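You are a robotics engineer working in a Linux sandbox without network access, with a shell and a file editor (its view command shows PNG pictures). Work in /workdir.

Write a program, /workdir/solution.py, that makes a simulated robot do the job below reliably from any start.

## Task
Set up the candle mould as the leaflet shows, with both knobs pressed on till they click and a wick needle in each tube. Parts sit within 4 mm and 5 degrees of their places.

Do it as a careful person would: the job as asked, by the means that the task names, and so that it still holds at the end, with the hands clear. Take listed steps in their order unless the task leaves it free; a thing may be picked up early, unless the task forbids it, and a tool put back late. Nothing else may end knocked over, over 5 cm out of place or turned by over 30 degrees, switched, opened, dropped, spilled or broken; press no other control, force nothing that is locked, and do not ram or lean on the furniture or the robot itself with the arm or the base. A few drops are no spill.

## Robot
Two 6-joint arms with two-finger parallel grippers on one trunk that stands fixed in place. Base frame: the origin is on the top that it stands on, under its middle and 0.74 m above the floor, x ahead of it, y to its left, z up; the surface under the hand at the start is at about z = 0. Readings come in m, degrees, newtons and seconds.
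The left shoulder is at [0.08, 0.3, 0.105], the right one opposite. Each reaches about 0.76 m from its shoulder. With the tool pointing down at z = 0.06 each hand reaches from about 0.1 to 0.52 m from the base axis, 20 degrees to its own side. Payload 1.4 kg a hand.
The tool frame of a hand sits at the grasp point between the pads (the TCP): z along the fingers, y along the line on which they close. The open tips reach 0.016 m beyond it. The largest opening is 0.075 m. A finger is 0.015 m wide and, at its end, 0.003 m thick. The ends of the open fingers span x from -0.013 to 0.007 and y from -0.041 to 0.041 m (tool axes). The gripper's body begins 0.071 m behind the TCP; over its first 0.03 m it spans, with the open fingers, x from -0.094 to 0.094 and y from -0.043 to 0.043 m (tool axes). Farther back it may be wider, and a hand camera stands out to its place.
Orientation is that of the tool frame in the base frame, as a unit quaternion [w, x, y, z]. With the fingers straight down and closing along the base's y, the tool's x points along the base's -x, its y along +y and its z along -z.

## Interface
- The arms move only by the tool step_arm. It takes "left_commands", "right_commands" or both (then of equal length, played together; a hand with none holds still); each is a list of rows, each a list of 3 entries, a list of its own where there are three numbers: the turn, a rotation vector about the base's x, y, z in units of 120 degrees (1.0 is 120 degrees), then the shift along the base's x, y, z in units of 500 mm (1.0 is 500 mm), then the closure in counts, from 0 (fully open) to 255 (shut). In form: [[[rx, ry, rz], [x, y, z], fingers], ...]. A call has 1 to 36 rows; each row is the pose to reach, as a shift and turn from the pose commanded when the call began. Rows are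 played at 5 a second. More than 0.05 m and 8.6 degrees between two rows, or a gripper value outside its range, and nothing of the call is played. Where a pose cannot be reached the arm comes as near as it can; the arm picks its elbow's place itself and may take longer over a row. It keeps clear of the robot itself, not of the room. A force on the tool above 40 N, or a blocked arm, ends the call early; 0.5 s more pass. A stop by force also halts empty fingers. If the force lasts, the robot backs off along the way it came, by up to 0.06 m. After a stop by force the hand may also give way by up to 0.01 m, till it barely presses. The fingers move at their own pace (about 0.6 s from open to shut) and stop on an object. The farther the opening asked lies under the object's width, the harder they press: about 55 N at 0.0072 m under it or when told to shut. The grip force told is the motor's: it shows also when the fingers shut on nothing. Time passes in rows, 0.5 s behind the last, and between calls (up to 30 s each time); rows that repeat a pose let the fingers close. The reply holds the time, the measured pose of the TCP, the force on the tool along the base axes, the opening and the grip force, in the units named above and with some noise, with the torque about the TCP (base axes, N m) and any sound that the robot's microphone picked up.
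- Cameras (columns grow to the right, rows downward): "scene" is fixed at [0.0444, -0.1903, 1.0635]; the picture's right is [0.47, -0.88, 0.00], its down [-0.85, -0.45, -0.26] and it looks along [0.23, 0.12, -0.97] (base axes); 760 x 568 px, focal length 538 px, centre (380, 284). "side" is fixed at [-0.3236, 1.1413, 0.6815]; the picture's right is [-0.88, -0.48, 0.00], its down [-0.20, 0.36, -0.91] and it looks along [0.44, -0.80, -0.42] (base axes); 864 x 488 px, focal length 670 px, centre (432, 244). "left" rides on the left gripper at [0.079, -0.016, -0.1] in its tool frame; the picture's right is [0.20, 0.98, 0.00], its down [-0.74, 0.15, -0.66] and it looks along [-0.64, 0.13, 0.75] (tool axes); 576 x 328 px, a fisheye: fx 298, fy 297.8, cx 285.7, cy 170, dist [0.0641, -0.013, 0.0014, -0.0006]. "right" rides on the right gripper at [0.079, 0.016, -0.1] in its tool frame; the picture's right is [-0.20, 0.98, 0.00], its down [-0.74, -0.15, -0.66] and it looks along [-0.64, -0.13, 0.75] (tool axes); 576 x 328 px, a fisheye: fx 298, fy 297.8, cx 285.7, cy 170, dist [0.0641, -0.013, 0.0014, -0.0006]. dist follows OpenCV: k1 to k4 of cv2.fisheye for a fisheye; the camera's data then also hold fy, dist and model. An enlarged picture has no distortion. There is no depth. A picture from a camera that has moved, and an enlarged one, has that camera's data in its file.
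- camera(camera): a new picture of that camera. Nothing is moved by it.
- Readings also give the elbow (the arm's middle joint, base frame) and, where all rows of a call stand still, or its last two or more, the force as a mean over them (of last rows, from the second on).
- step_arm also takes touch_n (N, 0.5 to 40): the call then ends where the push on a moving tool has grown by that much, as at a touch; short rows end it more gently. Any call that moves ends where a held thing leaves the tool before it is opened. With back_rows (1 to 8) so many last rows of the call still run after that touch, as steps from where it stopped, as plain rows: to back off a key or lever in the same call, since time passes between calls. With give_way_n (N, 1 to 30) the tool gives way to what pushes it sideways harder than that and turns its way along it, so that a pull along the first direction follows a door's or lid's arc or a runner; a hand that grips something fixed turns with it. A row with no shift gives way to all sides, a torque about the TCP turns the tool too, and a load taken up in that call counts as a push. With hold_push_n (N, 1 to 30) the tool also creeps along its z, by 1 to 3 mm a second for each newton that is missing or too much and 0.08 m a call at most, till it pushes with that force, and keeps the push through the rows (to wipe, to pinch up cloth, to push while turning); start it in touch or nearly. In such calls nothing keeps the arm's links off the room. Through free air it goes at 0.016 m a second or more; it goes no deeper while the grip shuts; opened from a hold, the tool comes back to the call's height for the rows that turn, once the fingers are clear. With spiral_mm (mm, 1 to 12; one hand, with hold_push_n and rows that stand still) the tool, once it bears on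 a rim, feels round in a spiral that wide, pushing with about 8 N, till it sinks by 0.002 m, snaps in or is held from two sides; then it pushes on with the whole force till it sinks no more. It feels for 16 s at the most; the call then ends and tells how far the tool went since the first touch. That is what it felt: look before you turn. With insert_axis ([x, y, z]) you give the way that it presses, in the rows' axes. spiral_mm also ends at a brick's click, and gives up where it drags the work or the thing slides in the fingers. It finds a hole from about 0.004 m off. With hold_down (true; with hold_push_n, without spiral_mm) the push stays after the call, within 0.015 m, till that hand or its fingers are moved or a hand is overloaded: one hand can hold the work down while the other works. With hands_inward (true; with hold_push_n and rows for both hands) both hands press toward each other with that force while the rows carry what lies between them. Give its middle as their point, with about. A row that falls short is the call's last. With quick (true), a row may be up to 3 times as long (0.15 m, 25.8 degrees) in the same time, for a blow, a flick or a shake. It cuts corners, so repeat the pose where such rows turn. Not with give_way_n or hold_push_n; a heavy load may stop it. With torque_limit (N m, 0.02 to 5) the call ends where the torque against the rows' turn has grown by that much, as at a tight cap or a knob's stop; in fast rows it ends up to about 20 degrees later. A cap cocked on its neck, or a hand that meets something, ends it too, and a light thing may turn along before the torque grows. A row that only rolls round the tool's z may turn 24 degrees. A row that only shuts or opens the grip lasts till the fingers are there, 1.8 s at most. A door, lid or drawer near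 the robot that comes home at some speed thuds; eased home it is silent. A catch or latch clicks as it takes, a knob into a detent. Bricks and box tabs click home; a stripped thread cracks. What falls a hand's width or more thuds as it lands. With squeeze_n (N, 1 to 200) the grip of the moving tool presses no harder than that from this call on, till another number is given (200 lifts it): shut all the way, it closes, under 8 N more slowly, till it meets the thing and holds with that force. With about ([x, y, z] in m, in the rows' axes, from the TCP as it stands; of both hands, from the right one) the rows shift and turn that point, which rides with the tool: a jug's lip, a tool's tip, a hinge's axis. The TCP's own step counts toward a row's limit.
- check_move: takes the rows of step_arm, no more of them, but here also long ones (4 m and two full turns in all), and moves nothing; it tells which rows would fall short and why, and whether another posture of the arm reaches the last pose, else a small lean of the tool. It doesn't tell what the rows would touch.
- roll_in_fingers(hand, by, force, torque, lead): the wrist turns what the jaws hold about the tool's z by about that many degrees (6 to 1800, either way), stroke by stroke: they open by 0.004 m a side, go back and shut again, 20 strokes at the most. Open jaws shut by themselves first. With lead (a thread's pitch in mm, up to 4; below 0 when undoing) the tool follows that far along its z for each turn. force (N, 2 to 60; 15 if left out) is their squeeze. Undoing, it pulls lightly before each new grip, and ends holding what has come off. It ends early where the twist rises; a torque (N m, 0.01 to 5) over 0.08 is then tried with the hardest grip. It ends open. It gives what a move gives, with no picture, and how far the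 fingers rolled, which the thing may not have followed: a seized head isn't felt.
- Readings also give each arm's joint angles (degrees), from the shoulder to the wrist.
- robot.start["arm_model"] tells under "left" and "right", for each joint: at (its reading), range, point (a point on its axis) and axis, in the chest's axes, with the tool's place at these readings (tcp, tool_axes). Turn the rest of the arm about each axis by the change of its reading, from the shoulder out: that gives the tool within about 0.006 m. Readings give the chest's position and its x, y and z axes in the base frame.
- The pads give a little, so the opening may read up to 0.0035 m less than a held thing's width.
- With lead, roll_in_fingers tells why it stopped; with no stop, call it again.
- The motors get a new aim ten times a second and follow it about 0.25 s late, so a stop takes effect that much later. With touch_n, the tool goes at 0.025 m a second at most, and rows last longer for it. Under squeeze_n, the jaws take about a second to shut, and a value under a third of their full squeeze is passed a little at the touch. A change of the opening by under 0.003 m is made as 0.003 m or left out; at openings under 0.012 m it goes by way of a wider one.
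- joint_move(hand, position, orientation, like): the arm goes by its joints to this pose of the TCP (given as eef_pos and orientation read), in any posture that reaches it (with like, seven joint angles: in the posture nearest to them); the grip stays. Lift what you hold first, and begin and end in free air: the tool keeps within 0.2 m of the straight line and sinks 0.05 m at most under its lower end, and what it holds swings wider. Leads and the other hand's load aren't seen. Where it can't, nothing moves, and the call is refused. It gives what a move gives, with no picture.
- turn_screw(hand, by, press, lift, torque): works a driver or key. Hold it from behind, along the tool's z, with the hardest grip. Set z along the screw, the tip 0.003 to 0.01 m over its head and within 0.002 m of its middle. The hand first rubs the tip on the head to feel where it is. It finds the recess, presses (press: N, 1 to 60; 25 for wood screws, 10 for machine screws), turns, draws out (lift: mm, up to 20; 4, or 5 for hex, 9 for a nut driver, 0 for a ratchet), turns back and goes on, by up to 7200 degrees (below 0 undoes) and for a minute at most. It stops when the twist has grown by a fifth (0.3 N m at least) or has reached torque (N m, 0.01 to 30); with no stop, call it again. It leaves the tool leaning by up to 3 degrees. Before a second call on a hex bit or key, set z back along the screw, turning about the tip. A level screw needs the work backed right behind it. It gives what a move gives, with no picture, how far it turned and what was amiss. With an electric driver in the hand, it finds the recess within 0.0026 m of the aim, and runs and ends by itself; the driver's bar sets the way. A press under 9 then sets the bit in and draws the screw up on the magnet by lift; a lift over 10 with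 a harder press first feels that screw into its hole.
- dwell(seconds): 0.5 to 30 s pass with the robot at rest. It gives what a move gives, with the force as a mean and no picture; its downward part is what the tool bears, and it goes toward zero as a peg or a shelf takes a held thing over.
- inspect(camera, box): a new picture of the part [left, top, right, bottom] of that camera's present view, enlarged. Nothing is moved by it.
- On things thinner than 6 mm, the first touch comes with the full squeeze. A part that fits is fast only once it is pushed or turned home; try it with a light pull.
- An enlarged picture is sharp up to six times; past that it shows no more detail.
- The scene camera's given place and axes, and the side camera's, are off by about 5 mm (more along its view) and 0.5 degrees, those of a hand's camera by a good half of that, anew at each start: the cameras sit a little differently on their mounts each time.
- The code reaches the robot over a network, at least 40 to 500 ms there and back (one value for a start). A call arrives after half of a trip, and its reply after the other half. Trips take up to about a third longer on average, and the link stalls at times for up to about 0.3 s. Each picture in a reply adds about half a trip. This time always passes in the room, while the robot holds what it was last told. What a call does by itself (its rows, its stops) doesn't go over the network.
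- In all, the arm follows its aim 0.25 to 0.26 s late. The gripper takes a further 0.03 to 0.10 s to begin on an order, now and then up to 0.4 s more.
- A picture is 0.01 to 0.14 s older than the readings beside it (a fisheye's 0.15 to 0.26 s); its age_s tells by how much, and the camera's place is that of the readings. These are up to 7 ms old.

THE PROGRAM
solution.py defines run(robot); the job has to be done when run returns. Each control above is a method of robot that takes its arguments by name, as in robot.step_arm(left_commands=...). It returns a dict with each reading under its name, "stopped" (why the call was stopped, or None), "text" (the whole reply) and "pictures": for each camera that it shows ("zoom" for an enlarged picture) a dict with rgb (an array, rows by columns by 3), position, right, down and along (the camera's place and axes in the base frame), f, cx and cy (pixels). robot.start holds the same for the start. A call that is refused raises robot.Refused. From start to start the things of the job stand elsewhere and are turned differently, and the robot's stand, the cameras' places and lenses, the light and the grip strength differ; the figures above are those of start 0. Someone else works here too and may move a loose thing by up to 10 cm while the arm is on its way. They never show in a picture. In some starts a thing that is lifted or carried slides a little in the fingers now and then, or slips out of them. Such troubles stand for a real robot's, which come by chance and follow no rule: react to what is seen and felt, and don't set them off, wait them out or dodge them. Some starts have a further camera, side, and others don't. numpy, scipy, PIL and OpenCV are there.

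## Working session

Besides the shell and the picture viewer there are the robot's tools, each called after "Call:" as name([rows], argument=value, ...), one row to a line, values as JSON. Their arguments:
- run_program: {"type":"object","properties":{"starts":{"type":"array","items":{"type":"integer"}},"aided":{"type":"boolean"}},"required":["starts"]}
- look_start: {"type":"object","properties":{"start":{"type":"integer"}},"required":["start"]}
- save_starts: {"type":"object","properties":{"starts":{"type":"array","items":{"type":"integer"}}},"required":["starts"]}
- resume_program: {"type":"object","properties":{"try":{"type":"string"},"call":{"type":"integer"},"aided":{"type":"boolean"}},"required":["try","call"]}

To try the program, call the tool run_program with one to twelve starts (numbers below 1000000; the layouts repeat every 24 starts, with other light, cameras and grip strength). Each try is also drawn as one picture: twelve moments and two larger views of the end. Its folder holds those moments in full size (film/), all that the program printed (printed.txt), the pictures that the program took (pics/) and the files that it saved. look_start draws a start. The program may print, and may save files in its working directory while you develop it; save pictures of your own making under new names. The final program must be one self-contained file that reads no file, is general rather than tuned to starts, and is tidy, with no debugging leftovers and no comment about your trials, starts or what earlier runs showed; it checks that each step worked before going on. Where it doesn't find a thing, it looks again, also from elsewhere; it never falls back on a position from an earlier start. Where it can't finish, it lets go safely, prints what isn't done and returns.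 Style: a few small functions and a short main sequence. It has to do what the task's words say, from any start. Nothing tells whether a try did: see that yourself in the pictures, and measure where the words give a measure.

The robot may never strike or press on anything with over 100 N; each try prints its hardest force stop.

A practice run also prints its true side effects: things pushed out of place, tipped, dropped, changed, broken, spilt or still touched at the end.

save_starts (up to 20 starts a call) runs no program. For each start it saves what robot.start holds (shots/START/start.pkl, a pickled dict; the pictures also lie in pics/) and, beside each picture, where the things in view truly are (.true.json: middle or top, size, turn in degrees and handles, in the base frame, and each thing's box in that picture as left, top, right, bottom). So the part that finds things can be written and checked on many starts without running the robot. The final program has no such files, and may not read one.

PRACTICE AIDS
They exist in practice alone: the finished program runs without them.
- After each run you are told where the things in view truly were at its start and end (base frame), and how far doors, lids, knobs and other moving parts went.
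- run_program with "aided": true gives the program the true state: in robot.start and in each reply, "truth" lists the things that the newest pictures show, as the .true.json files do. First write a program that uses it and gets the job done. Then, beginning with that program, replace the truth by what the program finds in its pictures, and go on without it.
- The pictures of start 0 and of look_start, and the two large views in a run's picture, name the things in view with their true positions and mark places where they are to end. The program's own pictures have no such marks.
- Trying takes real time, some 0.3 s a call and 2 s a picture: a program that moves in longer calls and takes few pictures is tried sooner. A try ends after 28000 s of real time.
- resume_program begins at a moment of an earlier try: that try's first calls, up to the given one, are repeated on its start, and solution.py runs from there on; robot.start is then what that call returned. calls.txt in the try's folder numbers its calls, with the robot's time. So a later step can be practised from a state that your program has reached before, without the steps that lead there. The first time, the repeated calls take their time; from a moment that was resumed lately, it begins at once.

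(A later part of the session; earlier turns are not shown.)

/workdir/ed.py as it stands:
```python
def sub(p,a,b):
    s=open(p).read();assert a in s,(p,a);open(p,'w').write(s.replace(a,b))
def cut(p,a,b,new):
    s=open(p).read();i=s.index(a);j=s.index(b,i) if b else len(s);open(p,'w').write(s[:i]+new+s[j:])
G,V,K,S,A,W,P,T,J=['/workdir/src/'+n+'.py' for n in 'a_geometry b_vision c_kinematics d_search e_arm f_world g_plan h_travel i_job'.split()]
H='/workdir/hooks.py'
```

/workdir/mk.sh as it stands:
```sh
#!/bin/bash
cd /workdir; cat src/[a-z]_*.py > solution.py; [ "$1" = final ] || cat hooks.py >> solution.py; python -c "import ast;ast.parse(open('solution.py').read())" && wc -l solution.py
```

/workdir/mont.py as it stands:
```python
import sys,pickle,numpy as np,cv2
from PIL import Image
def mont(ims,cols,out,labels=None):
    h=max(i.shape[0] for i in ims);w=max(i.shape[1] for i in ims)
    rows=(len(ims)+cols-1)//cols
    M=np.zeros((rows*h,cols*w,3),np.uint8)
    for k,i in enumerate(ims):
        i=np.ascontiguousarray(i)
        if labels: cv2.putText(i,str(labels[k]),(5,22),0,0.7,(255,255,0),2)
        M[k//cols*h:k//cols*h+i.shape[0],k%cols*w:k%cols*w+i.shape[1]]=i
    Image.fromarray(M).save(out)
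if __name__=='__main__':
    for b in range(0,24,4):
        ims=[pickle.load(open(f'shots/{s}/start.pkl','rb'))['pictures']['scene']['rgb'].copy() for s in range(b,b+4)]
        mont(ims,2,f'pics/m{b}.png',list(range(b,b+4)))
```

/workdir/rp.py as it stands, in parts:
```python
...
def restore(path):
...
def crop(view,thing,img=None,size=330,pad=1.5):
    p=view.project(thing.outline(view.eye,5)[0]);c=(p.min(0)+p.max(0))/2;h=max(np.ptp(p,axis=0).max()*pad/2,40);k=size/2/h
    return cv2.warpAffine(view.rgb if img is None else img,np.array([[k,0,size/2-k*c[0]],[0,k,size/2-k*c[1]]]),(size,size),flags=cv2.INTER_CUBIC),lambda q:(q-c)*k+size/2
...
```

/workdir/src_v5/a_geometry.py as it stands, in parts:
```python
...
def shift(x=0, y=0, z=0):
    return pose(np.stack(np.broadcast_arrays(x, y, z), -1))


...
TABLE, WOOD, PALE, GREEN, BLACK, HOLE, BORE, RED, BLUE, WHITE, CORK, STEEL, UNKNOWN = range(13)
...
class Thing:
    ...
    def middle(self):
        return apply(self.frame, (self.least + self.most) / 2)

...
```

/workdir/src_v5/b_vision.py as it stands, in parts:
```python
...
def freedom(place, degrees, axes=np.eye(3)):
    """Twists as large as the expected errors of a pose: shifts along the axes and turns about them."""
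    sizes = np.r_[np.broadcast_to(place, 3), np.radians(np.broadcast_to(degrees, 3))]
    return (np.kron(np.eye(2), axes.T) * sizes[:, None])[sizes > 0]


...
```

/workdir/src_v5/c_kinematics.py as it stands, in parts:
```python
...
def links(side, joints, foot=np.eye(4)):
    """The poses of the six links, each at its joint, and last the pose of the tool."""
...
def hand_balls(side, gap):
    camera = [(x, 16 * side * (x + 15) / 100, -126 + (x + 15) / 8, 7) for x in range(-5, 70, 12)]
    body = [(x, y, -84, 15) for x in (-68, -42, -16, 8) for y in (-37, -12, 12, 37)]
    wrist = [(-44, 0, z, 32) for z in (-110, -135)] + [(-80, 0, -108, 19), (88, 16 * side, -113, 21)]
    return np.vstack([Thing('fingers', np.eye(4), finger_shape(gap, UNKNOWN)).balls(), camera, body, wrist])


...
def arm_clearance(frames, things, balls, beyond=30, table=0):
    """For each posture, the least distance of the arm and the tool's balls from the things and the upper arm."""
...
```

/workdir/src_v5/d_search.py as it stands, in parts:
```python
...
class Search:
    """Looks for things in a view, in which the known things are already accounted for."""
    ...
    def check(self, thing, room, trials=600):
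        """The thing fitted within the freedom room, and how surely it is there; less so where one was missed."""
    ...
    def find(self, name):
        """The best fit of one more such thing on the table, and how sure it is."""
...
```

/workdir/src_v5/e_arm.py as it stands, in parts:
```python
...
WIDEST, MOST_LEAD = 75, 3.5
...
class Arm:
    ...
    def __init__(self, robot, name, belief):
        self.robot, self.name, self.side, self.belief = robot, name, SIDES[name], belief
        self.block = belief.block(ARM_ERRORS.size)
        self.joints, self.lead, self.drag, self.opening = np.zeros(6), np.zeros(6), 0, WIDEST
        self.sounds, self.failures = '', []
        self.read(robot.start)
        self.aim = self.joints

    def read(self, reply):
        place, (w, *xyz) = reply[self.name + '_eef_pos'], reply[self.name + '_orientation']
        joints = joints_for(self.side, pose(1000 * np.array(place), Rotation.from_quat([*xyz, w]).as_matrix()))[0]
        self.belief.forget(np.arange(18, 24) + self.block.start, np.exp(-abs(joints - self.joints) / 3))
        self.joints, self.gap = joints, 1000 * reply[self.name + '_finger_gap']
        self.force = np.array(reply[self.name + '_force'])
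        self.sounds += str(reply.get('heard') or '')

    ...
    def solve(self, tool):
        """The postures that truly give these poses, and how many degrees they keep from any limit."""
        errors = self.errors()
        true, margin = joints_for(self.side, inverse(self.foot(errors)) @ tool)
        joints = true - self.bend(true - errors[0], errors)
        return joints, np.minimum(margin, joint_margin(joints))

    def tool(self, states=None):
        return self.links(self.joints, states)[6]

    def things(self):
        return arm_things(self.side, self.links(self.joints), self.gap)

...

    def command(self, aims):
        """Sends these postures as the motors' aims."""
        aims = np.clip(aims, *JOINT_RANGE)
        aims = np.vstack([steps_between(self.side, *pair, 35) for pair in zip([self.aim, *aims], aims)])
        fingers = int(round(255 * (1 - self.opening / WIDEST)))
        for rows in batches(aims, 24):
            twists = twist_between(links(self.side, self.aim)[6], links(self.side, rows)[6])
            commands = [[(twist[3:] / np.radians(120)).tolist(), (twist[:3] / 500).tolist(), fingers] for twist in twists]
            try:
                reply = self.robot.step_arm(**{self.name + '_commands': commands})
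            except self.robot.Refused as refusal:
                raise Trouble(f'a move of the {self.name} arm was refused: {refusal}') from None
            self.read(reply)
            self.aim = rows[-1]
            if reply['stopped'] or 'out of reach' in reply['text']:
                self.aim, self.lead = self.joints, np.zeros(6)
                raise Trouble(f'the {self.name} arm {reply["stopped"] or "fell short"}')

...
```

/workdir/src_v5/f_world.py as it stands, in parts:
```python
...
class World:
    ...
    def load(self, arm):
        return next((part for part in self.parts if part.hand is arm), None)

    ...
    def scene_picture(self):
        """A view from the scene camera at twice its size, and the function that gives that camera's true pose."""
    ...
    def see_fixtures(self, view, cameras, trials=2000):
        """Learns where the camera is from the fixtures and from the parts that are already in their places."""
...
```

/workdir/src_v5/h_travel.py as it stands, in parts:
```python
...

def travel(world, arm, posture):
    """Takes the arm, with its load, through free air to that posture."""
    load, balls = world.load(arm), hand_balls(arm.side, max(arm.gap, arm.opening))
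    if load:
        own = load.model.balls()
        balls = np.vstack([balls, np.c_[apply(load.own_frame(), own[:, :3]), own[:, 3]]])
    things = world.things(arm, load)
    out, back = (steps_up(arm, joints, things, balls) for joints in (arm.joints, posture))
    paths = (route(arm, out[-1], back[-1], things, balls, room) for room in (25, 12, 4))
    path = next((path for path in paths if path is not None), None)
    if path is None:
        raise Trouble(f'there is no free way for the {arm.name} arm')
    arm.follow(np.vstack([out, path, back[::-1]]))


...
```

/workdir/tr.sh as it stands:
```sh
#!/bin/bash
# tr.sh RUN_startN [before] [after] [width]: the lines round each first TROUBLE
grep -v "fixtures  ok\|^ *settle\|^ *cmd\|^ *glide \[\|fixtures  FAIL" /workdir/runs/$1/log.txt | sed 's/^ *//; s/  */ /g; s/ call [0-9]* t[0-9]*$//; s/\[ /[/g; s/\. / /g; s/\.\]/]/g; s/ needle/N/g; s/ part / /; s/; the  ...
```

```bash
cd /workdir && for s in 79 80; do echo "== $s"; ./tr.sh 028_start$s 8 1 160; done
```

```text
== 79
> release plate[-0 -0 82] to[0 0 81]
v16 plate ok q0.99 len976 moved [0 0.1 -0.1] [-0.1 0 -0.1] err [-1 0.1 -0 ] true [1 0 81] yaw -90.0 tilt 0
> move_home to[0 108 102]
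> carry knob[-185 -295 15] move(left cost 0.7 lean 20 at [4.6 0 27.8])to[0 108 102]
> take knob[-185 -295 15] move(left cost 0.7 lean 20 at [4.6 0 27.8])to[0 108 102]
v17 knob ok q0.99 len226 moved [0.1 -2.4 1 ] [-0.3 0.2 -0 ] err [-0.7 -1.5 0.9] true [-184 -296 15] yaw 165.0 tilt 0
v18 knob ok q0.98 len222 moved [-0.5 -0.1 -0.1] [-0.1 0.1 -0 ] err [-1.1 -1.7 0.8] true [-184 -296 15] yaw 165.0 tilt 0
glide held [-0.6 -0.5 -23.5] off [0 -0.5 11.6] [-0.1 -0.1 0.1] F [0.2 -0.9 0.1] gap 49.6 lead 0.2 call 113
TROUBLE the fingers did not get round the knob
> let_go left
--
> line_up thick tube[-7 -28 152] 0 2
v55 thick tube ok q0.96 len292 moved [0.9 0.3 0.3] [0 -0.3 0 ] err [-1.8 -0 0.1] true [-1 -23 149] yaw 132.0 tilt 1
v56 thick tube ok q0.95 len290 moved [1.1 -0.3 0.5] [-0.1 -0.4 -0 ] err [-1.4 -0.4 0.5] true [0 -21 150] yaw 132.0 tilt 1
v57 thick tube ok q0.95 len290 moved [0.8 -0 0.2] [-0.1 -0.3 -0 ] err [-0.6 -0 0.2] true [0 -21 150] yaw 132.0 tilt 1
v58 thick tube ok q0.95 len292 moved [1 -0.4 0.2] [-0.1 -0.4 -0 ] err [-1 -0.4 0.8] true [0 -22 150] yaw 132.0 tilt 1
v59 thick tube ok q0.97 len290 moved [0.7 0 0.5] [-0.1 -0.3 0 ] err [-1 0 0.1] true [-1 -22 150] yaw 132.0 tilt 1
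> line_up thick tube[-1 -21 150] 24 1
v60 thick tube ok q0.98 len236 moved [0.8 0.2 0.4] [0 -0.5 -0 ] err [-1 -0.3 0.7] true [0 -20 127] yaw 132.0 tilt 1
TROUBLE the left hand does not get to its place
> put thick tube[-2 -17 160] to[0 -24 69]
== 80
glide held [0 0 -53.2] off [0.5 0 7.7] [-0.2 -0.8 0.2] F [1.7 -0.5 -2 ] gap 30.0 lead 1.7 call 306
= True z 120.4
> release thick tube[1 24 70] to[0 24 69]
v40 thick tube ok q0.90 len195 moved [3.8 1.5 0.4] [0.1 -0.4 -0 ] err [2.8 1.5 0.5] true [1 24 69] yaw 20.0 tilt 0
> move_home to[0 -24 69]
> carry thick tube[-35 365 15] move(left cost 8.4 lean 80 at [4.3 0 100.7])to[0 -24 69]
> take thick tube[-35 365 15] move(left cost 8.4 lean 80 at [4.3 0 100.7])to[0 -24 69]
v41 thick tube ok q0.83 len344 moved [-0.3 -0.1 2.3] [-0 1.2 0.7] err [0.2 -0.1 1.6] true [-35 365 16] yaw -89.0 tilt 90
TROUBLE the thick tube does not lie as planned
> let_go left
--
v77 redN ok q0.73 len158 moved [-0 -0 0] [-0 0 0] err [-2 -1 -1.3] true [3 26 113] yaw 110.0 tilt 3
v78 redN ok q0.73 len156 moved [-0.1 -0 0.2] [-0.1 0.1 -0 ] err [-2.1 -1.6 -1.7] true [2 25 111] yaw 109.0 tilt 5
> slide_down left 148.8 4
glide held [0 0 -8.6] off [-0.5 0.6 7.1] [0.8 -0.7 -0 ] F [-0.2 0.6 -0.4] gap 14.0 lead 0.6 call 629
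= True z 148.9
> release redN[-0 25 97] to[0 24 97]
** new place red wickN [329 224 97] tilt 0 nearest old 2
v79 redN FAIL q0.37 len212 moved [0 0 0] [0 0 0] err [0 0 0] true [0 24 97] yaw 109.0 tilt 0
TROUBLE the redN is not seen where it was put
> let_go left
```

```bash
cd /workdir && python - <<'E'
from mont import mont
import numpy as np
from PIL import Image
L=[(73,84),(74,91),(80,79),(79,18),(79,60),(73,64)]
mont([np.array(Image.open('runs/028_start%d/v%03d.jpg'%k)) for k in L],3,'pics/v.png',[str(k) for k in L])
E
grep -n -A22 "v18 part knob" runs/028_start79/log.txt | cut -c1-190; grep -n -A8 "v60 part thick" runs/028_start79/log.txt | cut -c1-190; grep -n -B10 -A6 "no way\|look_round" runs/028_start76/log.txt | sed -n 30,60p | cut -c1-190
```

```text
80:    v18 part knob ok q0.98 len222 moved [-0.5 -0.1 -0.1] [-0.1  0.1 -0. ] err [-1.1 -1.7  0.8] true [-184. -296.   15.] yaw 165.0 tilt 0
81-    settle 1.0 -> 1.0 in 0
82-    glide held [ -0.6  -0.5 -23.5] off [ 0.  -0.5 11.6] [-0.1 -0.1  0.1] F [ 0.2 -0.9  0.1] gap 49.6 lead 0.2 call 113
83-    TROUBLE the fingers did not get round the knob
84-  TROUBLE the fingers did not get round the knob
85-> let_go  left call 113 t401
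86-  glide [ 0.  0. 40.] off [-0.1  0.6 -2. ] [ 0.3 -0.  -0.1] F [-1.6  5.1 -1. ] gap 49.6 lead 1.7 call 119
87-> let_go  right call 119 t402
88-  glide [0. 0. 0.] off [-1.   0.7  0.1] [ 0.   0.1 -0.2] F [0.2 0.4 0.1] gap 75.1 lead 0.3 call 120
89-> look_round  call 120 t403
90-  > survey  call 123 t409
91-    v19 fixtures  ok q0.76 len5480 moved [-0. -0.  0.] [-0.  0. -0.] 
92-> move_home   to[  0. 108. 102.] call 127 t424
93-> carry  knob[-185. -298.   16.] move(left cost 0.7 lean -20 at [-0.9  0.  29.2])to[  0. 108. 102.] call 127 t434
94-  > take  knob[-185. -298.   16.] move(left cost 0.7 lean -20 at [-0.9  0.  29.2])to[  0. 108. 102.] call 127 t434
95-    cmd set_fingers lag [ 0.5 -0.8  9.9] z 256.5 F [ 0.3 -0.7 -1. ] gap 43.7 call 128
96-    glide [-6.  -3.9 -0. ] off [ 1.8  0.3 -0.3] [0.3 0.2 0.2] F [ 1.8 -5.   1. ] gap 43.7 lead 3.5 call 132
97-    v20 fixtures  ok q0.80 len60 moved [ 0.3  0.4 -0.3] [ 0.1 -0.   0.1] 
98-    v20 part knob ok q0.88 len144 moved [-0.1  2.   0.1] [ 0.2 -0.2 -0. ] err [-1.3  0.3  0.9] true [-184. -296.   15.] yaw 165.0 tilt 0
99-    glide [ -1.4   1.5 -31.5] off [-1.   0.6  2.6] [0.  0.2 0. ] F [ 1.7 -3.8 -0.1] gap 43.7 lead 3.5 call 136
100-    v21 fixtures  ok q0.76 len47 moved [ 0.   0.2 -0.2] [0.1 0.  0. ] 
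101-    v21 part knob ok q0.84 len145 moved [ 0.  -0.1 -0.1] [-0.  -0.1  0. ] err [-1.2  0.3  0.8] true [-184. -296.   15.] yaw 165.0 tilt 0
102-    settle 1.5 -> 1.3 in 1
307:        v60 part thick tube ok q0.98 len236 moved [0.8 0.2 0.4] [ 0.  -0.5 -0. ] err [-1.  -0.3  0.7] true [  0. -20. 127.] yaw 132.0 tilt 1
308-        TROUBLE the left hand does not get to its place
309-      TROUBLE the left hand does not get to its place
310-    glide [ 0.   0.  35.5] off [0.1 2.  0.7] [0.6 0.3 0. ] F [-0.5  0.  -2.4] gap 30.3 lead 3.5 call 489
311-    TROUBLE the left hand does not get to its place
312-  > put  thick tube[ -2. -17. 160.] to[  0. -24.  69.] call 489 t747
313-    v61 fixtures  ok q0.77 len704 moved [-0.1 -0.4 -0.1] [-0.1 -0.  -0. ] 
314-    v61 part thick tube ok q0.97 len292 moved [0.6 0.2 0.2] [-0.  -0.3 -0. ] err [-0.9  0.4  0.8] true [ -1. -18. 159.] yaw 132.0 tilt 2
315-    > lower  thick tube[ -0. -17. 160.]   call 492 t752
238-    v42 part thick tube ok q0.86 len342 moved [ 0.3 -0.6 -0.1] [-0.1 -0.1 -0. ] err [-1.5  0.7  1.8] true [-180.   81.   16.] yaw -155.0 tilt 90
239-    TROUBLE the thick tube does not lie as planned
240-  TROUBLE the thick tube does not lie as planned
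241-> let_go  left call 349 t673
242-  glide [ 0.  0. 40.] off [-0.6 -0.1  0.5] [ 0.1  0.2 -0.1] F [-0.1  0.2 -0.9] gap 55.1 lead 0.2 call 355
243-> let_go  right call 355 t674
244-  glide [0. 0. 0.] off [-0.3 -0.   0.1] [-0.1 -0.1  0. ] F [ 0.  -1.1  1.2] gap 39.4 lead 0.2 call 356
245:> look_round  call 356 t674
246-  > survey  call 358 t676
247-    v43 fixtures  ok q0.78 len5935 moved [0. 0. 0.] [ 0.  0. -0.] 
248-> move_home   to[  0. -24.  69.] call 362 t683
249-  > detour    call 362 t692
250-    = move(right cost 5.8 lean 120 at [ 9.4  0.  47.3])to[  13. -475.   16.]
251-> carry  thick tube[-181.   82.   18.] move(right cost 5.8 lean 120 at [ 9.4  0.  47.3])to[  13. -475.   16.] call 362 t694
--
574-    > release  blue needle[  2. -69.  97.]  to[  0. -69.  97.] call 854 t1122
575-      cmd set_fingers lag [ 0.5  0.1 -0.7] z 153.8 F [-0.4 -0.5 -0.4] gap 29.3 call 855
576-      glide [ 0.  0. 22.] off [ 0.  -0.5  2.1] [ 0.2 -0.2  0.2] F [0.4 0.8 0.2] gap 29.3 lead 0.2 call 858
577-      glide [ 0.  0. 33.] off [-1.4  1.   0.1] [-0.2  0.1  0.1] F [-2.  -1.9 -2.4] gap 29.3 lead 0.4 call 860
578-    v105 fixtures  ok q0.67 len3948 moved [ 0.4 -0.4  0.2] [ 0.  -0.  -0.1] 
579-    v105 part blue needle ok q0.77 len281 moved [ 0.3 -0.6 -0.1] [0.2 0.1 0. ] err [-0.7  0.4 -0.1] true [  1. -70.  97.] yaw -79.0 tilt 0
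580-> let_go  left call 862 t1126
581-  glide [0. 0. 0.] off [-1.2  0.7  0.9] [ 0.1 -0.1  0.3] F [ 0.4 -0.3 -0.1] gap 29.0 lead 0.5 call 863
582-> let_go  right call 863 t1127
583-  glide [0. 0. 0.] off [0.9 0.3 0.6] [-0.  0.  0.] F [-1.6 -2.2 -2.3] gap 29.3 lead 0.6 call 864
584:> look_round  call 864 t1127
585-  > survey  call 866 t1129
586-    v106 fixtures  ok q0.76 len7110 moved [-0. -0.  0.] [-0. -0. -0.] 
587-> let_go  left call 870 t1135
588-  glide [0. 0. 0.] off [ 0.2  0.2 -0. ] [-0. -0. -0.] F [ 0.  -0.4 -0.6] gap 29.0 lead 0.5 call 871
589-> let_go  right call 871 t1136
```

View /workdir/pics/v.png

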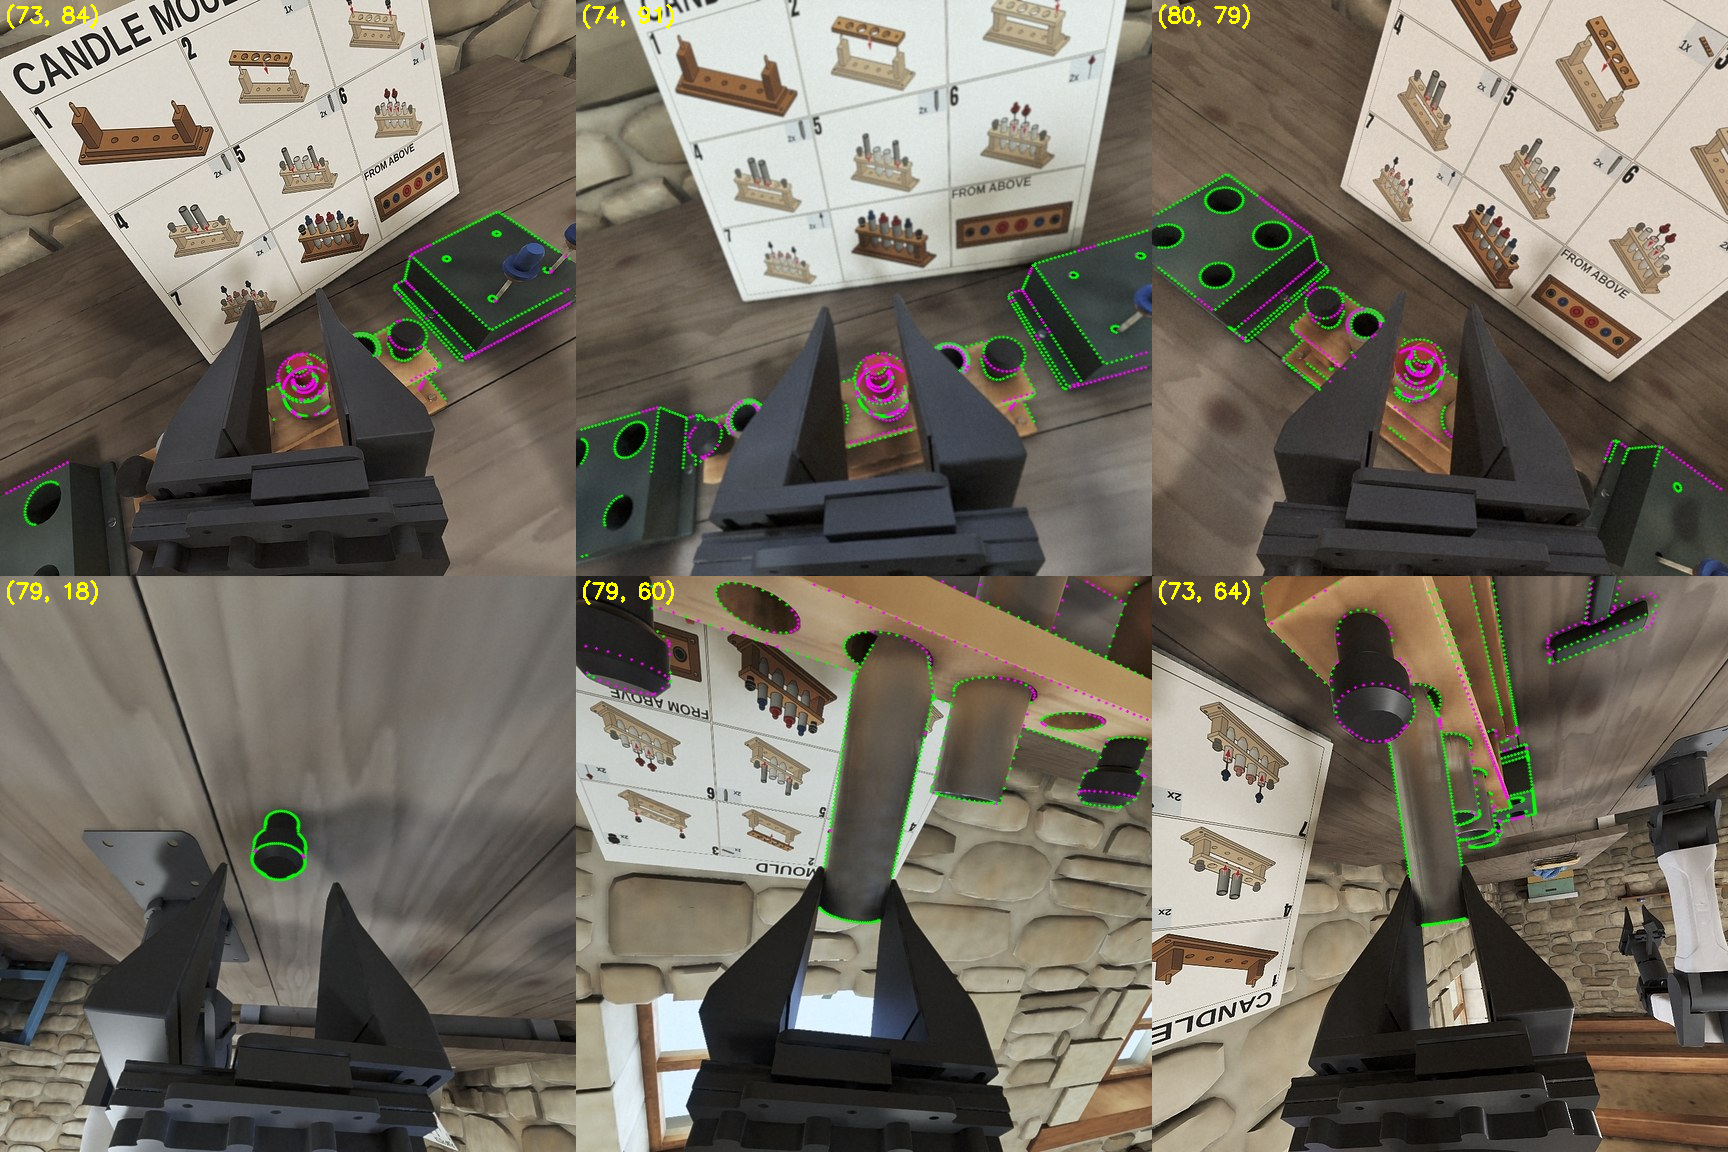

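```bash
cd /workdir && cat > leads.py <<'E'
import glob,pickle,sys,numpy as np
np.set_printoptions(precision=1,suppress=True,linewidth=200)
for r in sorted(glob.glob('runs/%s'%sys.argv[1])):
    L=[]
    for f in sorted(glob.glob(r+'/d*.pkl')):
        d=pickle.load(open(f,'rb'));L.append([a['lead'] for a in d['state']['arms']])
    L=np.array(L);print(r[5:],'max L',abs(L[:,0]).max(0),'R',abs(L[:,1]).max(0),'capped',(abs(L)>3.45).sum(0).sum(0))
E
python leads.py '02[5-8]*'
```

```text
025_start26 max L [0.5 1.  1.4 1.5 1.7 0.4] R [0.4 0.7 0.9 1.  0.6 0.6] capped [0 0 0 0 0 0]
025_start29 max L [1.2 1.5 2.4 2.4 2.6 1.2] R [0.7 0.9 1.1 0.9 0.4 0.6] capped [0 0 0 0 0 0]
025_start35 max L [0.6 1.4 1.7 1.9 1.5 0.6] R [0.3 1.2 1.2 2.3 0.9 0.5] capped [0 0 0 0 0 0]
025_start37 max L [0.6 0.9 1.5 1.3 1.4 0.6] R [0.8 0.6 0.8 0.9 0.6 0.5] capped [0 0 0 0 0 0]
025_start43 max L [0.6 1.1 1.4 1.2 2.  0.8] R [0.2 0.7 0.8 0.7 0.3 0.4] capped [0 0 0 0 0 0]
025_start45 max L [0.8 1.  1.1 1.4 1.4 1.4] R [0.4 0.8 0.8 2.9 1.3 0.6] capped [0 0 0 0 0 0]
025_start46 max L [0.9 1.2 2.  2.1 2.1 1.4] R [0.3 0.7 0.9 0.9 0.4 0.3] capped [0 0 0 0 0 0]
025_start47 max L [0.4 0.8 1.2 1.1 1.6 0.5] R [0.2 0.2 0.3 0.1 0.2 0.2] capped [0 0 0 0 0 0]
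026_start30 max L [0.3 1.3 1.1 1.8 1.  0.3] R [0.4 1.1 0.9 1.3 1.5 0.5] capped [0 0 0 0 0 0]
026_start33 max L [0.4 0.8 1.2 2.7 1.2 0.6] R [0.8 1.1 1.  1.1 1.  1. ] capped [0 0 0 0 0 0]
026_start36 max L [0.8 1.  2.6 2.2 1.7 1.3] R [0.3 0.9 1.6 1.4 0.5 0.3] capped [0 0 0 0 0 0]
026_start38 max L [0.3 0.8 1.3 2.6 2.3 0.8] R [0.5 0.9 0.9 1.  0.7 0.5] capped [0 0 0 0 0 0]
026_start40 max L [0.4 0.9 1.1 2.7 1.5 0.5] R [0.3 0.6 0.8 1.  0.5 0.3] capped [0 0 0 0 0 0]
026_start47 max L [0.6 0.8 1.1 0.8 1.6 0.7] R [0.3 1.1 2.  1.1 0.5 0.3] capped [0 0 0 0 0 0]
026_start59 max L [0.6 1.  1.4 2.1 1.3 0.7] R [0.3 0.8 0.9 2.8 0.7 0.4] capped [0 0 0 0 0 0]
026_start71 max L [0.5 0.8 1.4 1.7 1.9 0.4] R [0.2 0.1 0.2 0.2 0.3 0.1] capped [0 0 0 0 0 0]
027_start27 max L [0.6 1.2 1.  3.  1.1 0.5] R [0.4 0.9 1.1 1.  0.6 0.7] capped [0 0 0 0 0 0]
027_start47 max L [0.4 0.7 1.6 1.9 1.9 0.7] R [0.2 0.4 0.3 0.4 0.2 0.2] capped [0 0 0 0 0 0]
027_start58 max L [1.1 1.1 1.3 1.7 1.7 0.8] R [0.5 1.6 1.2 1.4 0.7 0.4] capped [0 0 0 0 0 0]
027_start61 max L [0.9 1.4 1.3 2.  1.5 1. ] R [1.1 2.2 2.9 2.5 0.7 1.3] capped [0 0 0 0 0 0]
028_start72 max L [0.4 0.9 1.1 1.2 2.  0.9] R [0.6 0.7 1.1 0.7 0.4 0.5] capped [0 0 0 0 0 0]
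028_start73 max L [0.3 0.9 1.1 1.5 1.2 0.3] R [0.5 0.9 1.  1.7 2.  1.2] capped [0 0 0 0 0 0]
028_start74 max L [0.7 1.1 1.4 1.5 1.4 0.9] R [0.6 1.2 1.2 1.8 1.4 0.6] capped [0 0 0 0 0 0]
028_start76 max L [0.6 1.  1.2 1.2 1.9 0.8] R [0.6 1.2 1.4 2.6 1.  0.5] capped [0 0 0 0 0 0]
028_start77 max L [0.7 0.8 1.  1.6 2.  1.2] R [0.5 1.  1.2 0.9 0.4 0.4] capped [0 0 0 0 0 0]
028_start79 max L [0.9 1.8 3.5 3.5 2.1 1.4] R [0.3 0.8 1.1 0.8 0.4 0.5] capped [ 0  0  4 24  0  0]
028_start80 max L [0.4 0.8 1.3 1.5 1.2 0.5] R [0.4 0.9 1.4 1.8 1.4 0.7] capped [0 0 0 0 0 0]
028_start81 max L [0.4 1.3 1.1 2.7 1.2 0.6] R [0.6 0.9 1.  0.8 0.5 0.5] capped [0 0 0 0 0 0]
```

```bash
cd /workdir && python - <<'E'
import glob,pickle,numpy as np
np.set_printoptions(precision=1,suppress=True,linewidth=200)
for f in sorted(glob.glob('runs/028_start79/d*.pkl'))[2:75:2]:
    d=pickle.load(open(f,'rb'));a=d['state']['arms'][0]
    print(f[-7:-4],d['name'],'j',a['joints'].round(),'lead',a['lead'],'aim-j',a['aim']-a['joints'])
E
```

```text
011 confirm j [ 75.  25.  95.  70. 107.   1.] lead [-0.   0.3  0.1 -0.1  0.3 -0.2] aim-j [ 0.   0.2  0.2 -0.2  0.4 -0.2]
013 check_load j [ 17.   1.  99.  77.  80. 103.] lead [ 0.1 -0.7  0.2 -0.1 -0.3  0.3] aim-j [ 0.1 -0.7  0.4 -0.5 -0.5  0.5]
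015 check_load j [ 17.   1. 106.  69.  79. 104.] lead [-0.1 -0.3  0.4 -0.9 -0.6  0.2] aim-j [-0.1 -0.3  0.4 -0.8 -0.6  0.1]
017 confirm j [ 79.  48.  47.  67.  80. -28.] lead [-0.  -0.8  0.9 -0.6 -0.  -0.2] aim-j [ 0.  -0.9  1.  -0.7  0.1 -0.1]
019 scene_picture j [-87.  -4.  84.  60.  90.   0.] lead [-0.6 -0.2  2.4 -1.9 -0.7  0. ] aim-j [-0.8 -0.5  2.7 -2.  -0.7  0. ]
021 confirm j [ 70.  44.  65.  63.  69. 105.] lead [ 0.1 -0.9  3.5 -3.5 -0.2  0.3] aim-j [ 0.1 -0.8  3.6 -3.9 -0.1  0.3]
023 check_load j [ -0.  -7. 106.  75.  69.  99.] lead [-0.6 -1.5  3.5 -3.3 -0.3  0.2] aim-j [-0.8 -1.3  3.8 -3.2 -0.4  0.1]
025 check_load j [ -1.  -6. 114.  67.  69.  98.] lead [-0.3  0.   2.4 -2.9 -0.4  0.2] aim-j [-0.3 -0.1  2.4 -2.9 -0.4  0.2]
027 confirm j [19.  3. 90. 76. 89. -4.] lead [-0.1  0.2  2.2 -2.1 -0.5 -0. ] aim-j [-0.1  0.3  2.2 -2.  -0.6 -0.1]
029 confirm j [-88.  -5.  85.  60.  90.  -1.] lead [-0.4 -0.3  2.5 -2.  -0.6  0.2] aim-j [-0.3 -0.5  2.6 -2.1 -0.5  0.4]
031 check_load j [-88.  -5.  85.  60.  90.  -1.] lead [-0.4 -0.3  2.5 -2.  -0.6  0.2] aim-j [-0.3 -0.5  2.6 -2.1 -0.5  0.4]
033 check_load j [-88.  -5.  85.  60.  90.  -1.] lead [-0.4 -0.3  2.5 -2.  -0.6  0.2] aim-j [-0.3 -0.5  2.6 -2.1 -0.5  0.4]
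035 confirm j [-88.  -5.  85.  60.  90.  -1.] lead [-0.4 -0.3  2.5 -2.  -0.6  0.2] aim-j [-0.3 -0.5  2.6 -2.1 -0.5  0.4]
037 confirm j [49. 21. 76. 61. 89. -2.] lead [-0.2 -0.5  2.7 -2.4 -0.8  0. ] aim-j [-0.2 -0.5  2.6 -2.2 -0.8  0. ]
039 confirm j [-64.  19. 107.  70.  76.  31.] lead [-0.5  1.3  1.4 -2.4 -0.9 -0.3] aim-j [-0.5  1.3  1.5 -2.5 -0.9 -0.3]
041 check_load j [ 27. -37. 136.  16.  75.  -9.] lead [-0.6 -0.1  1.8 -3.4 -1.5 -0.2] aim-j [-0.7 -0.2  2.  -4.5 -1.6 -0.3]
043 check_load j [ 27. -38. 140.   9.  75. -10.] lead [-0.5 -0.1  1.2 -3.5 -1.  -0. ] aim-j [-0.5 -0.1  1.1 -3.6 -1.  -0. ]
045 check_load j [ 27. -39. 145.   4.  74. -10.] lead [-0.8  0.3  1.5 -3.5 -1.2  0.1] aim-j [-0.8  0.4  1.4 -4.  -1.1  0.1]
047 check_load j [ 27. -38. 145.   4.  75. -10.] lead [-0.9 -0.2  1.4 -3.5 -1.7  0.2] aim-j [-1.  -0.3  1.5 -4.1 -1.7  0.3]
049 check_load j [ 27. -38. 145.   4.  74.  -9.] lead [-0.7  0.3  1.4 -3.5 -1.4 -0.3] aim-j [-0.6  0.3  1.4 -4.  -1.3 -0.3]
051 confirm j [10. 41. 67. 70. 64. 55.] lead [-0.4  0.2  2.4 -2.6 -0.9 -0.1] aim-j [-0.4  0.2  2.5 -2.6 -0.8 -0.1]
053 check_load j [10. 41. 67. 70. 63. 54.] lead [-0.4 -1.   2.2 -2.3 -2.1  0.3] aim-j [-0.5 -1.1  2.3 -2.3 -2.   0.3]
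055 check_load j [ 65.  -5. 109.  47. 154.  55.] lead [-0.3 -1.4  3.1 -3.5  0.4 -1.4] aim-j [-0.3 -1.4  3.2 -5.2  0.6 -1.7]
057 check_load j [ 65.  -5. 109.  46. 155.  54.] lead [-0.2 -0.9  2.6 -3.5  0.4 -1.2] aim-j [-0.1 -1.   2.6 -4.3  0.3 -1.3]
059 check_load j [ 65.  -5. 109.  47. 155.  55.] lead [-0.4 -1.1  2.5 -3.5  0.3 -1.4] aim-j [-0.4 -1.1  2.7 -4.7  0.3 -1.7]
061 check_load j [ 65.  -5. 106.  50. 155.  54.] lead [-0.3 -1.4  2.6 -3.5  0.8 -1.1] aim-j [-0.2 -1.4  2.7 -4.1  0.8 -1. ]
063 check_load j [ 60. -23. 128.  15. 137.  19.] lead [-0.7 -0.8  2.2 -3.5 -0.9 -0.4] aim-j [-0.7 -0.7  2.1 -4.  -1.2 -0.2]
065 check_load j [ 60. -23. 128.  14. 136.  20.] lead [-0.5 -0.7  1.8 -3.4 -0.4  0.1] aim-j [-0.5 -0.7  1.8 -3.4 -0.4  0.1]
067 check_load j [ 60. -22. 133.  10. 136.  20.] lead [-0.6 -0.3  1.7 -3.5 -0.8  0. ] aim-j [-0.6 -0.4  1.8 -4.  -0.8  0. ]
069 confirm j [ -1. -21. 114.  60. 103.  22.] lead [-0.7 -0.4  2.7 -2.5 -0.9 -0.2] aim-j [-0.7 -0.5  2.8 -2.5 -0.8 -0.2]
071 check_load j [ -1. -21. 113.  60. 103.  22.] lead [-0.7 -0.6  2.  -2.4 -0.6 -0.4] aim-j [-0.7 -0.6  2.  -2.4 -0.5 -0.3]
073 check_load j [ 18.  -3.  91.  74.  63. -60.] lead [-0.3 -0.1  2.  -1.9 -0.6 -0.5] aim-j [-0.2 -0.1  2.1 -1.9 -0.5 -0.5]
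075 confirm j [ 18.  -5. 100.  67.  62. -60.] lead [-0.3  0.8  1.3 -0.9 -0.3 -0.5] aim-j [-0.2  0.7  1.3 -0.9 -0.3 -0.5]
077 confirm j [-22. -22. 120.  50.  85. -11.] lead [-0.9 -0.1  2.4 -2.3 -1.  -0.6] aim-j [-0.9 -0.2  2.4 -2.3 -1.1 -0.6]
079 check_load j [ 38.  15.  69.  75.  63. -54.] lead [-0.3 -0.4  2.1 -2.2 -0.7 -0.1] aim-j [-0.1 -0.7  2.5 -2.3 -0.6  0.1]
081 check_load j [ 39.  14.  72.  74.  63. -53.] lead [-0.2 -0.5  2.2 -2.  -0.5 -0.1] aim-j [-0.1 -0.5  2.1 -1.8 -0.4 -0.2]
083 check_load j [ 39.  12.  79.  68.  64. -53.] lead [-0.1  0.2  1.2 -1.6 -0.6 -0.4] aim-j [-0.1  0.3  1.1 -1.4 -0.5 -0.4]
```

```bash
cd /workdir && cat > solution.py <<'E'
def run(robot):
    print(robot.start['text'][:1200]); print(robot.start['stopped'], list(robot.start))
    for k in range(4):
        r = robot.step_arm(left_commands=[[[0,0,0],[0,0,-0.01],85]])
        print([l for l in r['text'].split('\n') if not l.startswith(('right','left_j','left_e','left_o','left_m','chest'))], r['left_eef_pos'], r['stopped'])
E
```

```text
(no output)
```

Call:
resume_program(try="028_start79", call=111, aided=true)

```text
start 79: the program ran to its end; ended at 235 s after 4 calls; force stops 0; side effects: none; picture: runs/029_start79/film.png
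truly, at the start (base frame, m): rack plate middle [0.176, 0.083, 0.014], turned 107.0 degrees; slim mould tube middle [0.308, 0.392, 0.067], turned -90.0 degrees; blue wick needle middle [0.346, -0.13, 0.062], turned -90.0 degrees; slim mould tube middle [0.308, 0.328, 0.067], turned -90.0 degrees; blue wick needle middle [0.346, -0.194, 0.062], turned -90.0 degrees; thick mould tube middle [0.231, 0.443, 0.016], turned -170.0 degrees; red wick needle middle [0.462, -0.055, 0.011], turned 45.0 degrees; thick mould tube middle [0.435, 0.082, 0.015], turned 140.0 degrees; red wick needle middle [0.52, 0.004, 0.011], turned -177.0 degrees; black knob middle [0.425, -0.281, 0.015], turned -16.0 degrees; black knob middle [0.145, -0.196, 0.015], turned 165.0 degrees; candle mould leaflet middle [0.633, 0.048, 0.133], turned -90.0 degrees
truly, at the end (base frame, m): rack plate middle [0.33, 0.1, 0.081], turned -90.0 degrees; slim mould tube middle [0.308, 0.392, 0.067], turned -90.0 degrees; blue wick needle middle [0.346, -0.13, 0.062], turned -90.0 degrees; slim mould tube middle [0.308, 0.328, 0.067], turned -90.0 degrees; blue wick needle middle [0.346, -0.194, 0.062], turned -90.0 degrees; thick mould tube middle [0.231, 0.443, 0.016], turned -170.0 degrees; red wick needle middle [0.462, -0.055, 0.011], turned 45.0 degrees; thick mould tube middle [0.435, 0.082, 0.015], turned 140.0 degrees; red wick needle middle [0.52, 0.004, 0.011], turned -177.0 degrees; black knob middle [0.425, -0.281, 0.015], turned -16.0 degrees; black knob middle [0.145, -0.196, 0.015], turned 165.0 degrees
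left_force: [0.2, -0.7, 0.1]
left_moment: [0.07, 0.02, 0.01]
left_finger_gap: 0.0496
left_gripper_force: 0.0
left_joint angles: [79.5, 46.5, 0.0, 60.5, 53.3, 80.2, -27.8]
left_elbow: [0.0989, 0.0921, 0.2871]
right_eef_pos: [0.0718, -0.6493, 0.2576]
right_orientation: [0.243, 0.654, 0.676, -0.237]
right_force: [0.5, 0.3, 0.7]
right_moment: [0.0, -0.02, 0.01]
right_finger_gap: 0.0751
right_gripper_force: 0.0
right_joint angles: [-88.0, -4.5, 0.0, 84.4, 60.4, 90.1, 0.1]
right_elbow: [0.0601, -0.299, 0.3679]
left joints allow a turn about the tool's z of: [0.0, -150.0]
chest position: [-0.0001, -0.0001, 0.1049]
chest axes: [[1.0, 0.0, 0.0], [0.0, 1.0, 0.0], [0.0, 0.0, 1.0]]
None ['stopped', 'text', 'time_s', 'left_eef_pos', 'left_orientation', 'left_force', 'left_moment', 'left_finger_gap', 'left_gripper_force', 'left_joint angles', 'left_elbow', 'right_eef_pos', 'right_orientation', 'right_force', 'right_moment', 'right_finger_gap', 'right_gripper_force', 'right_joint angles', 'right_elbow', "left joints allow a turn about the tool's z of", 'chest position', 'chest axes', 'truth', 'pictures', 'arm_model']
['time_s: 232.2', 'left_force: [0.5, -0.3, 0.5]', 'left_finger_gap: 0.0496', 'left_gripper_force: 0.1', "left hand out of reach, approached as far as the arm can: row 1 (row 1: the arm would meet the robot's body; short by 0.005 m and 0.0 degrees)", "left joints allow a turn about the tool's z of: [0.0, -150.0]"] [0.1446, -0.201, 0.0325] None
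['time_s: 233.0', 'left_force: [-0.4, -0.4, 0.6]', 'left_finger_gap: 0.0496', 'left_gripper_force: 0.0', "left hand out of reach, approached as far as the arm can: row 1 (row 1: the arm would meet the robot's body; short by 0.005 m and 0.0 degrees)", "left joints allow a turn about the tool's z of: [0.0, -150.0]"] [0.1446, -0.201, 0.0324] None
['time_s: 233.8', 'left_force: [0.6, 0.1, 0.3]', 'left_finger_gap: 0.0496', 'left_gripper_force: 0.0', "left hand out of reach, approached as far as the arm can: row 1 (row 1: the arm would meet the robot's body; short by 0.006 m and 0.0 degrees)", "left joints allow a turn about the tool's z of: [0.0, -150.0]"] [0.1446, -0.201, 0.0324] None
['time_s: 234.6', 'left_force: [0.0, -0.7, 0.3]', 'left_finger_gap: 0.0496', 'left_gripper_force: 0.2', "left hand out of reach, approached as far as the arm can: row 1 (row 1: the arm would meet the robot's body; short by 0.005 m and 0.0 degrees)", "left joints allow a turn about the tool's z of: [0.0, -150.0]"] [0.1446, -0.201, 0.0323] None
```

```bash
cd /workdir && export OMP_NUM_THREADS=1 OPENBLAS_NUM_THREADS=1; python - <<'E'
from ed import *
sub(A,'''                self.aim, self.lead = self.joints, np.zeros(6)
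                raise''','''                self.reset_aim()
                raise''')
sub(A,'''    def command(self, aims):''','''    def reset_aim(self):
        """Takes the motors to aim at where the arm is, as they do after a move that the robot has cut short."""
        self.aim, self.lead = self.joints, np.zeros(6)

    def command(self, aims):''')
sub(A,'''        self.joints, self.lead, self.drag, self.opening = np.zeros(6), np.zeros(6), 0, WIDEST
        self.sounds, self.failures = '', []
        self.read(robot.start)
        self.aim = self.joints
''','''        self.joints, self.drag, self.opening, self.sounds, self.failures = np.zeros(6), 0, WIDEST, '', []
        self.read(robot.start)
        self.reset_aim()
''')
sub(T,'''            travel(world, arm, posture)


def in_gaze''','''            travel(world, arm, posture)
            arm.reset_aim()


def in_gaze''')
E
./mk.sh; python - <<'E'
from rp import *
name,w,args,true=restore('runs/028_start73/d064.pkl')
part=args[0];arm=part.hand;print(arm.joints,arm.tool())
for dz in (0,-5,-10,-20,-40,-56):
    j,m=arm.solve(shift(z=dz)@arm.tool());fr=arm.links(j);b=hand_balls(arm.side,arm.gap)
    print(dz,j,m,[(t.name,round(float(arm_clearance(fr,[t],b,table=-100)),1)) for t in w.things(arm,part) if arm_clearance(fr,[t],b,table=-100)<20], arm_clearance(fr,[],b))
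E
sed -n 505,535p runs/028_start73/calls.txt | tr '\n' ' '
```

```text
1915 solution.py
[  6.44  -5.56 106.05  63.45  44.06 -61.23] [[  -0.13   -0.98    0.17  340.99]
 [  -0.62    0.21    0.75 -177.93]
 [  -0.77   -0.01   -0.64  177.14]
 [   0.      0.      0.      1.  ]]
0 [  6.44  -5.56 106.05  63.45  44.06 -61.23] 24.545375099545915 [] 149.98771583470432
-5 [  6.45  -5.61 107.24  62.32  44.06 -61.22] 25.68434503063601 [] 149.98779478854965
-10 [  6.46  -5.65 108.4   61.18  44.06 -61.21] 26.824726968816215 [] 149.9878674717524
-20 [  6.47  -5.64 110.67  58.89  44.07 -61.2 ] 29.111661956217617 [] 140.05110968697036
-40 [  6.5   -5.38 114.99  54.28  44.08 -61.16] 30.075902806451225 [('thick tube', 18.9)] 120.05052524598642
-56 [  6.52  -4.9  118.24  50.54  44.08 -61.13] 30.08382312532413 [('thick tube', 18.4), ('knob', 10.8)] 104.05006434608208
505 904.3 s step_arm 506 905.5 s step_arm 507 906.6 s step_arm 508 908.0 s dwell 509 908.4 s inspect 510 910.5 s step_arm 511 911.6 s step_arm 512 912.7 s step_arm 513 913.9 s step_arm 514 915.1 s step_arm 515 916.2 s step_arm 516 917.3 s step_arm 517 918.5 s step_arm 518 919.5 s step_arm 519 920.7 s step_arm 520 924.2 s step_arm 521 925.5 s step_arm 522 926.6 s step_arm 523 927.8 s step_arm 524 928.9 s step_arm 525 930.2 s step_arm 526 933.8 s step_arm 527 934.9 s step_arm 528 936.0 s step_arm 529 937.1 s step_arm 530 938.2 s step_arm 531 939.3 s step_arm 532 942.9 s step_arm 533 944.0 s step_arm 534 945.1 s step_arm 535 946.2 s step_arm 
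```

```bash
cd /workdir && grep "thick tube\|move_home\|detour\|aside" runs/028_start76/log.txt | sed 's/^ *//; s/  */ /g; s/ call [0-9]* t[0-9]*$//; s/\[ /[/g' | cut -c1-150 | head -32
```

```text
v1 part thick tube ok q0.93 len422 moved [-0. 0. 0.] [0.1 -0. 0. ] err [-0. -0. -0.5] true [-101. 341. 16.] yaw -9.0 tilt 90
> move_home to[0. 0. 81.]
> move_home to[0. 108. 102.]
> move_home to[0. 108. 102.]
> move_home to[0. -108. 102.]
> move_home to[0. -108. 102.]
> move_home to[0. 24. 69.]
> carry thick tube[-101. 341. 15.] move(left cost 0.8 lean 50 at [7.4 0. 105.6])to[0. 24. 69.]
> take thick tube[-101. 341. 15.] move(left cost 0.8 lean 50 at [7.4 0. 105.6])to[0. 24. 69.]
v33 part thick tube ok q0.92 len410 moved [-0.6 0.6 1.6] [0.6 -0.1 -0.1] err [-0.5 0.6 1. ] true [-101. 341. 16.] yaw -9.0 tilt 90
v34 part thick tube ok q0.88 len405 moved [0.1 -0. 0.3] [-0.2 0. -0.1] err [-0.3 0.6 1.4] true [-101. 341. 16.] yaw -9.0 tilt 90
> put thick tube[-101. 342. 73.] to[0. 24. 69.]
v35 part thick tube ok q0.87 len326 moved [0.5 -0.3 -1.4] [-1. 0.2 -0.2] err [0.1 0.8 1.2] true [-101. 341. 71.] yaw -8.0 tilt 90
> lower thick tube[-3. 35. 154.]
v36 part thick tube ok q0.99 len323 moved [0.2 -0.9 0.6] [-0.6 0.1 0. ] err [-0.5 0.5 0.2] true [-2. 36. 154.] yaw -21.0 tilt 4
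> line_up thick tube[-3. 37. 154.] 0 2
v37 part thick tube ok q0.91 len325 moved [0.2 -0.7 0.7] [-0.6 0.1 0. ] err [-0.9 0.2 0.6] true [1. 25. 151.] yaw -22.0 tilt 1
> line_up thick tube[0. 25. 152.] 24 1
v38 part thick tube ok q0.95 len268 moved [0.3 -0.6 0.8] [-0.6 0.1 -0. ] err [-0.8 0.6 0. ] true [1. 23. 126.] yaw -22.0 tilt 0
> release thick tube[-1. 24. 71.] to[0. 24. 69.]
v39 part thick tube ok q0.73 len279 moved [0.4 -0.1 -0. ] [0.3 0.2 -0. ] err [-0.6 -0.1 0.1] true [1. 24. 69.] yaw -22.0 tilt 0
> search_by_hand thick tube
v40 part thick tube ok q0.67 len339 moved [-0.4 0.4 0.1] [-0. -0. 0.3] err [526.5 -226.6 -53.4] true [1. 24. 69.] yaw -22.0 tilt 0
> move_home to[0. -24. 69.]
v41 part thick tube ok q0.63 len321 moved [-0. -0.1 -0.1] [-0.1 -0. 0.3] err [9.5 7.5 -0.5] true [-180. 81. 16.] yaw -155.0 tilt 90
> move_home to[0. -24. 69.]
> carry thick tube[-170. 88. 15.] move(left cost 4.3 lean 80 at [12.2 0. 102.1])to[0. -24. 69.]
> take thick tube[-170. 88. 15.] move(left cost 4.3 lean 80 at [12.2 0. 102.1])to[0. -24. 69.]
v42 part thick tube ok q0.53 len321 moved [-5.6 -0.8 1.5] [1.1 0.5 -0.1] err [3.9 6.7 0.9] true [-180. 81. 16.] yaw -155.0 tilt 90
v42 part thick tube ok q0.86 len342 moved [0.3 -0.6 -0.1] [-0.1 -0.1 -0. ] err [-1.5 0.7 1.8] true [-180. 81. 16.] yaw -155.0 tilt 90
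TROUBLE the thick tube does not lie as planned
TROUBLE the thick tube does not lie as planned
```

```bash
cd /workdir && export OMP_NUM_THREADS=1 OPENBLAS_NUM_THREADS=1; cat > t_drop.py <<'E'
from rp import *
from mont import mont
ims=[]
for n in (2,41):
    name,w,args,true=restore('runs/028_start76/d%03d.pkl'%n)
    view,cam=w.scene_picture(); w.see_fixtures(view,cam)
    t=[t for t in true if t.name=='thick tube' and t.middle[0]<200][0]
    s=Search(view,w.things(),w.misses)
    ims.append(crop(view,t,size=576,pad=2.5)[0])
    ims.append(crop(view,t,img=np.repeat(cv2.resize((s.unexplained[...,STEEL]*255).astype(np.uint8),view.rgb.shape[1::-1])[...,None],3,2),size=576,pad=2.5)[0])
    f,sure=s.find('thick tube'); print(t.middle,t.axis,f and (f.middle,f.axis),sure, s.check(t,freedom(1,1))[1])
ims.append(np.array(Image.open('runs/028_start76/v040.jpg')))
ims.append(np.array(Image.open('runs/028_start76/v042.jpg')))
mont(ims,3,'pics/v.png',['2','2','41','41','40','42'])
E
python t_drop.py
```

```text
[141.74 188.58  16.  ] [-0.42  0.91  0.  ] (array([ 452.53, -145.53,   25.96]), array([ 0.06, -0.98, -0.18])) 0.2941720165989616 0
[141.74 188.58  16.  ] [-0.42  0.91  0.  ] (array([152.3 , 196.05,  15.5 ]), array([ 0.43, -0.9 ,  0.  ])) 0.5936597948138779 0.75
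```

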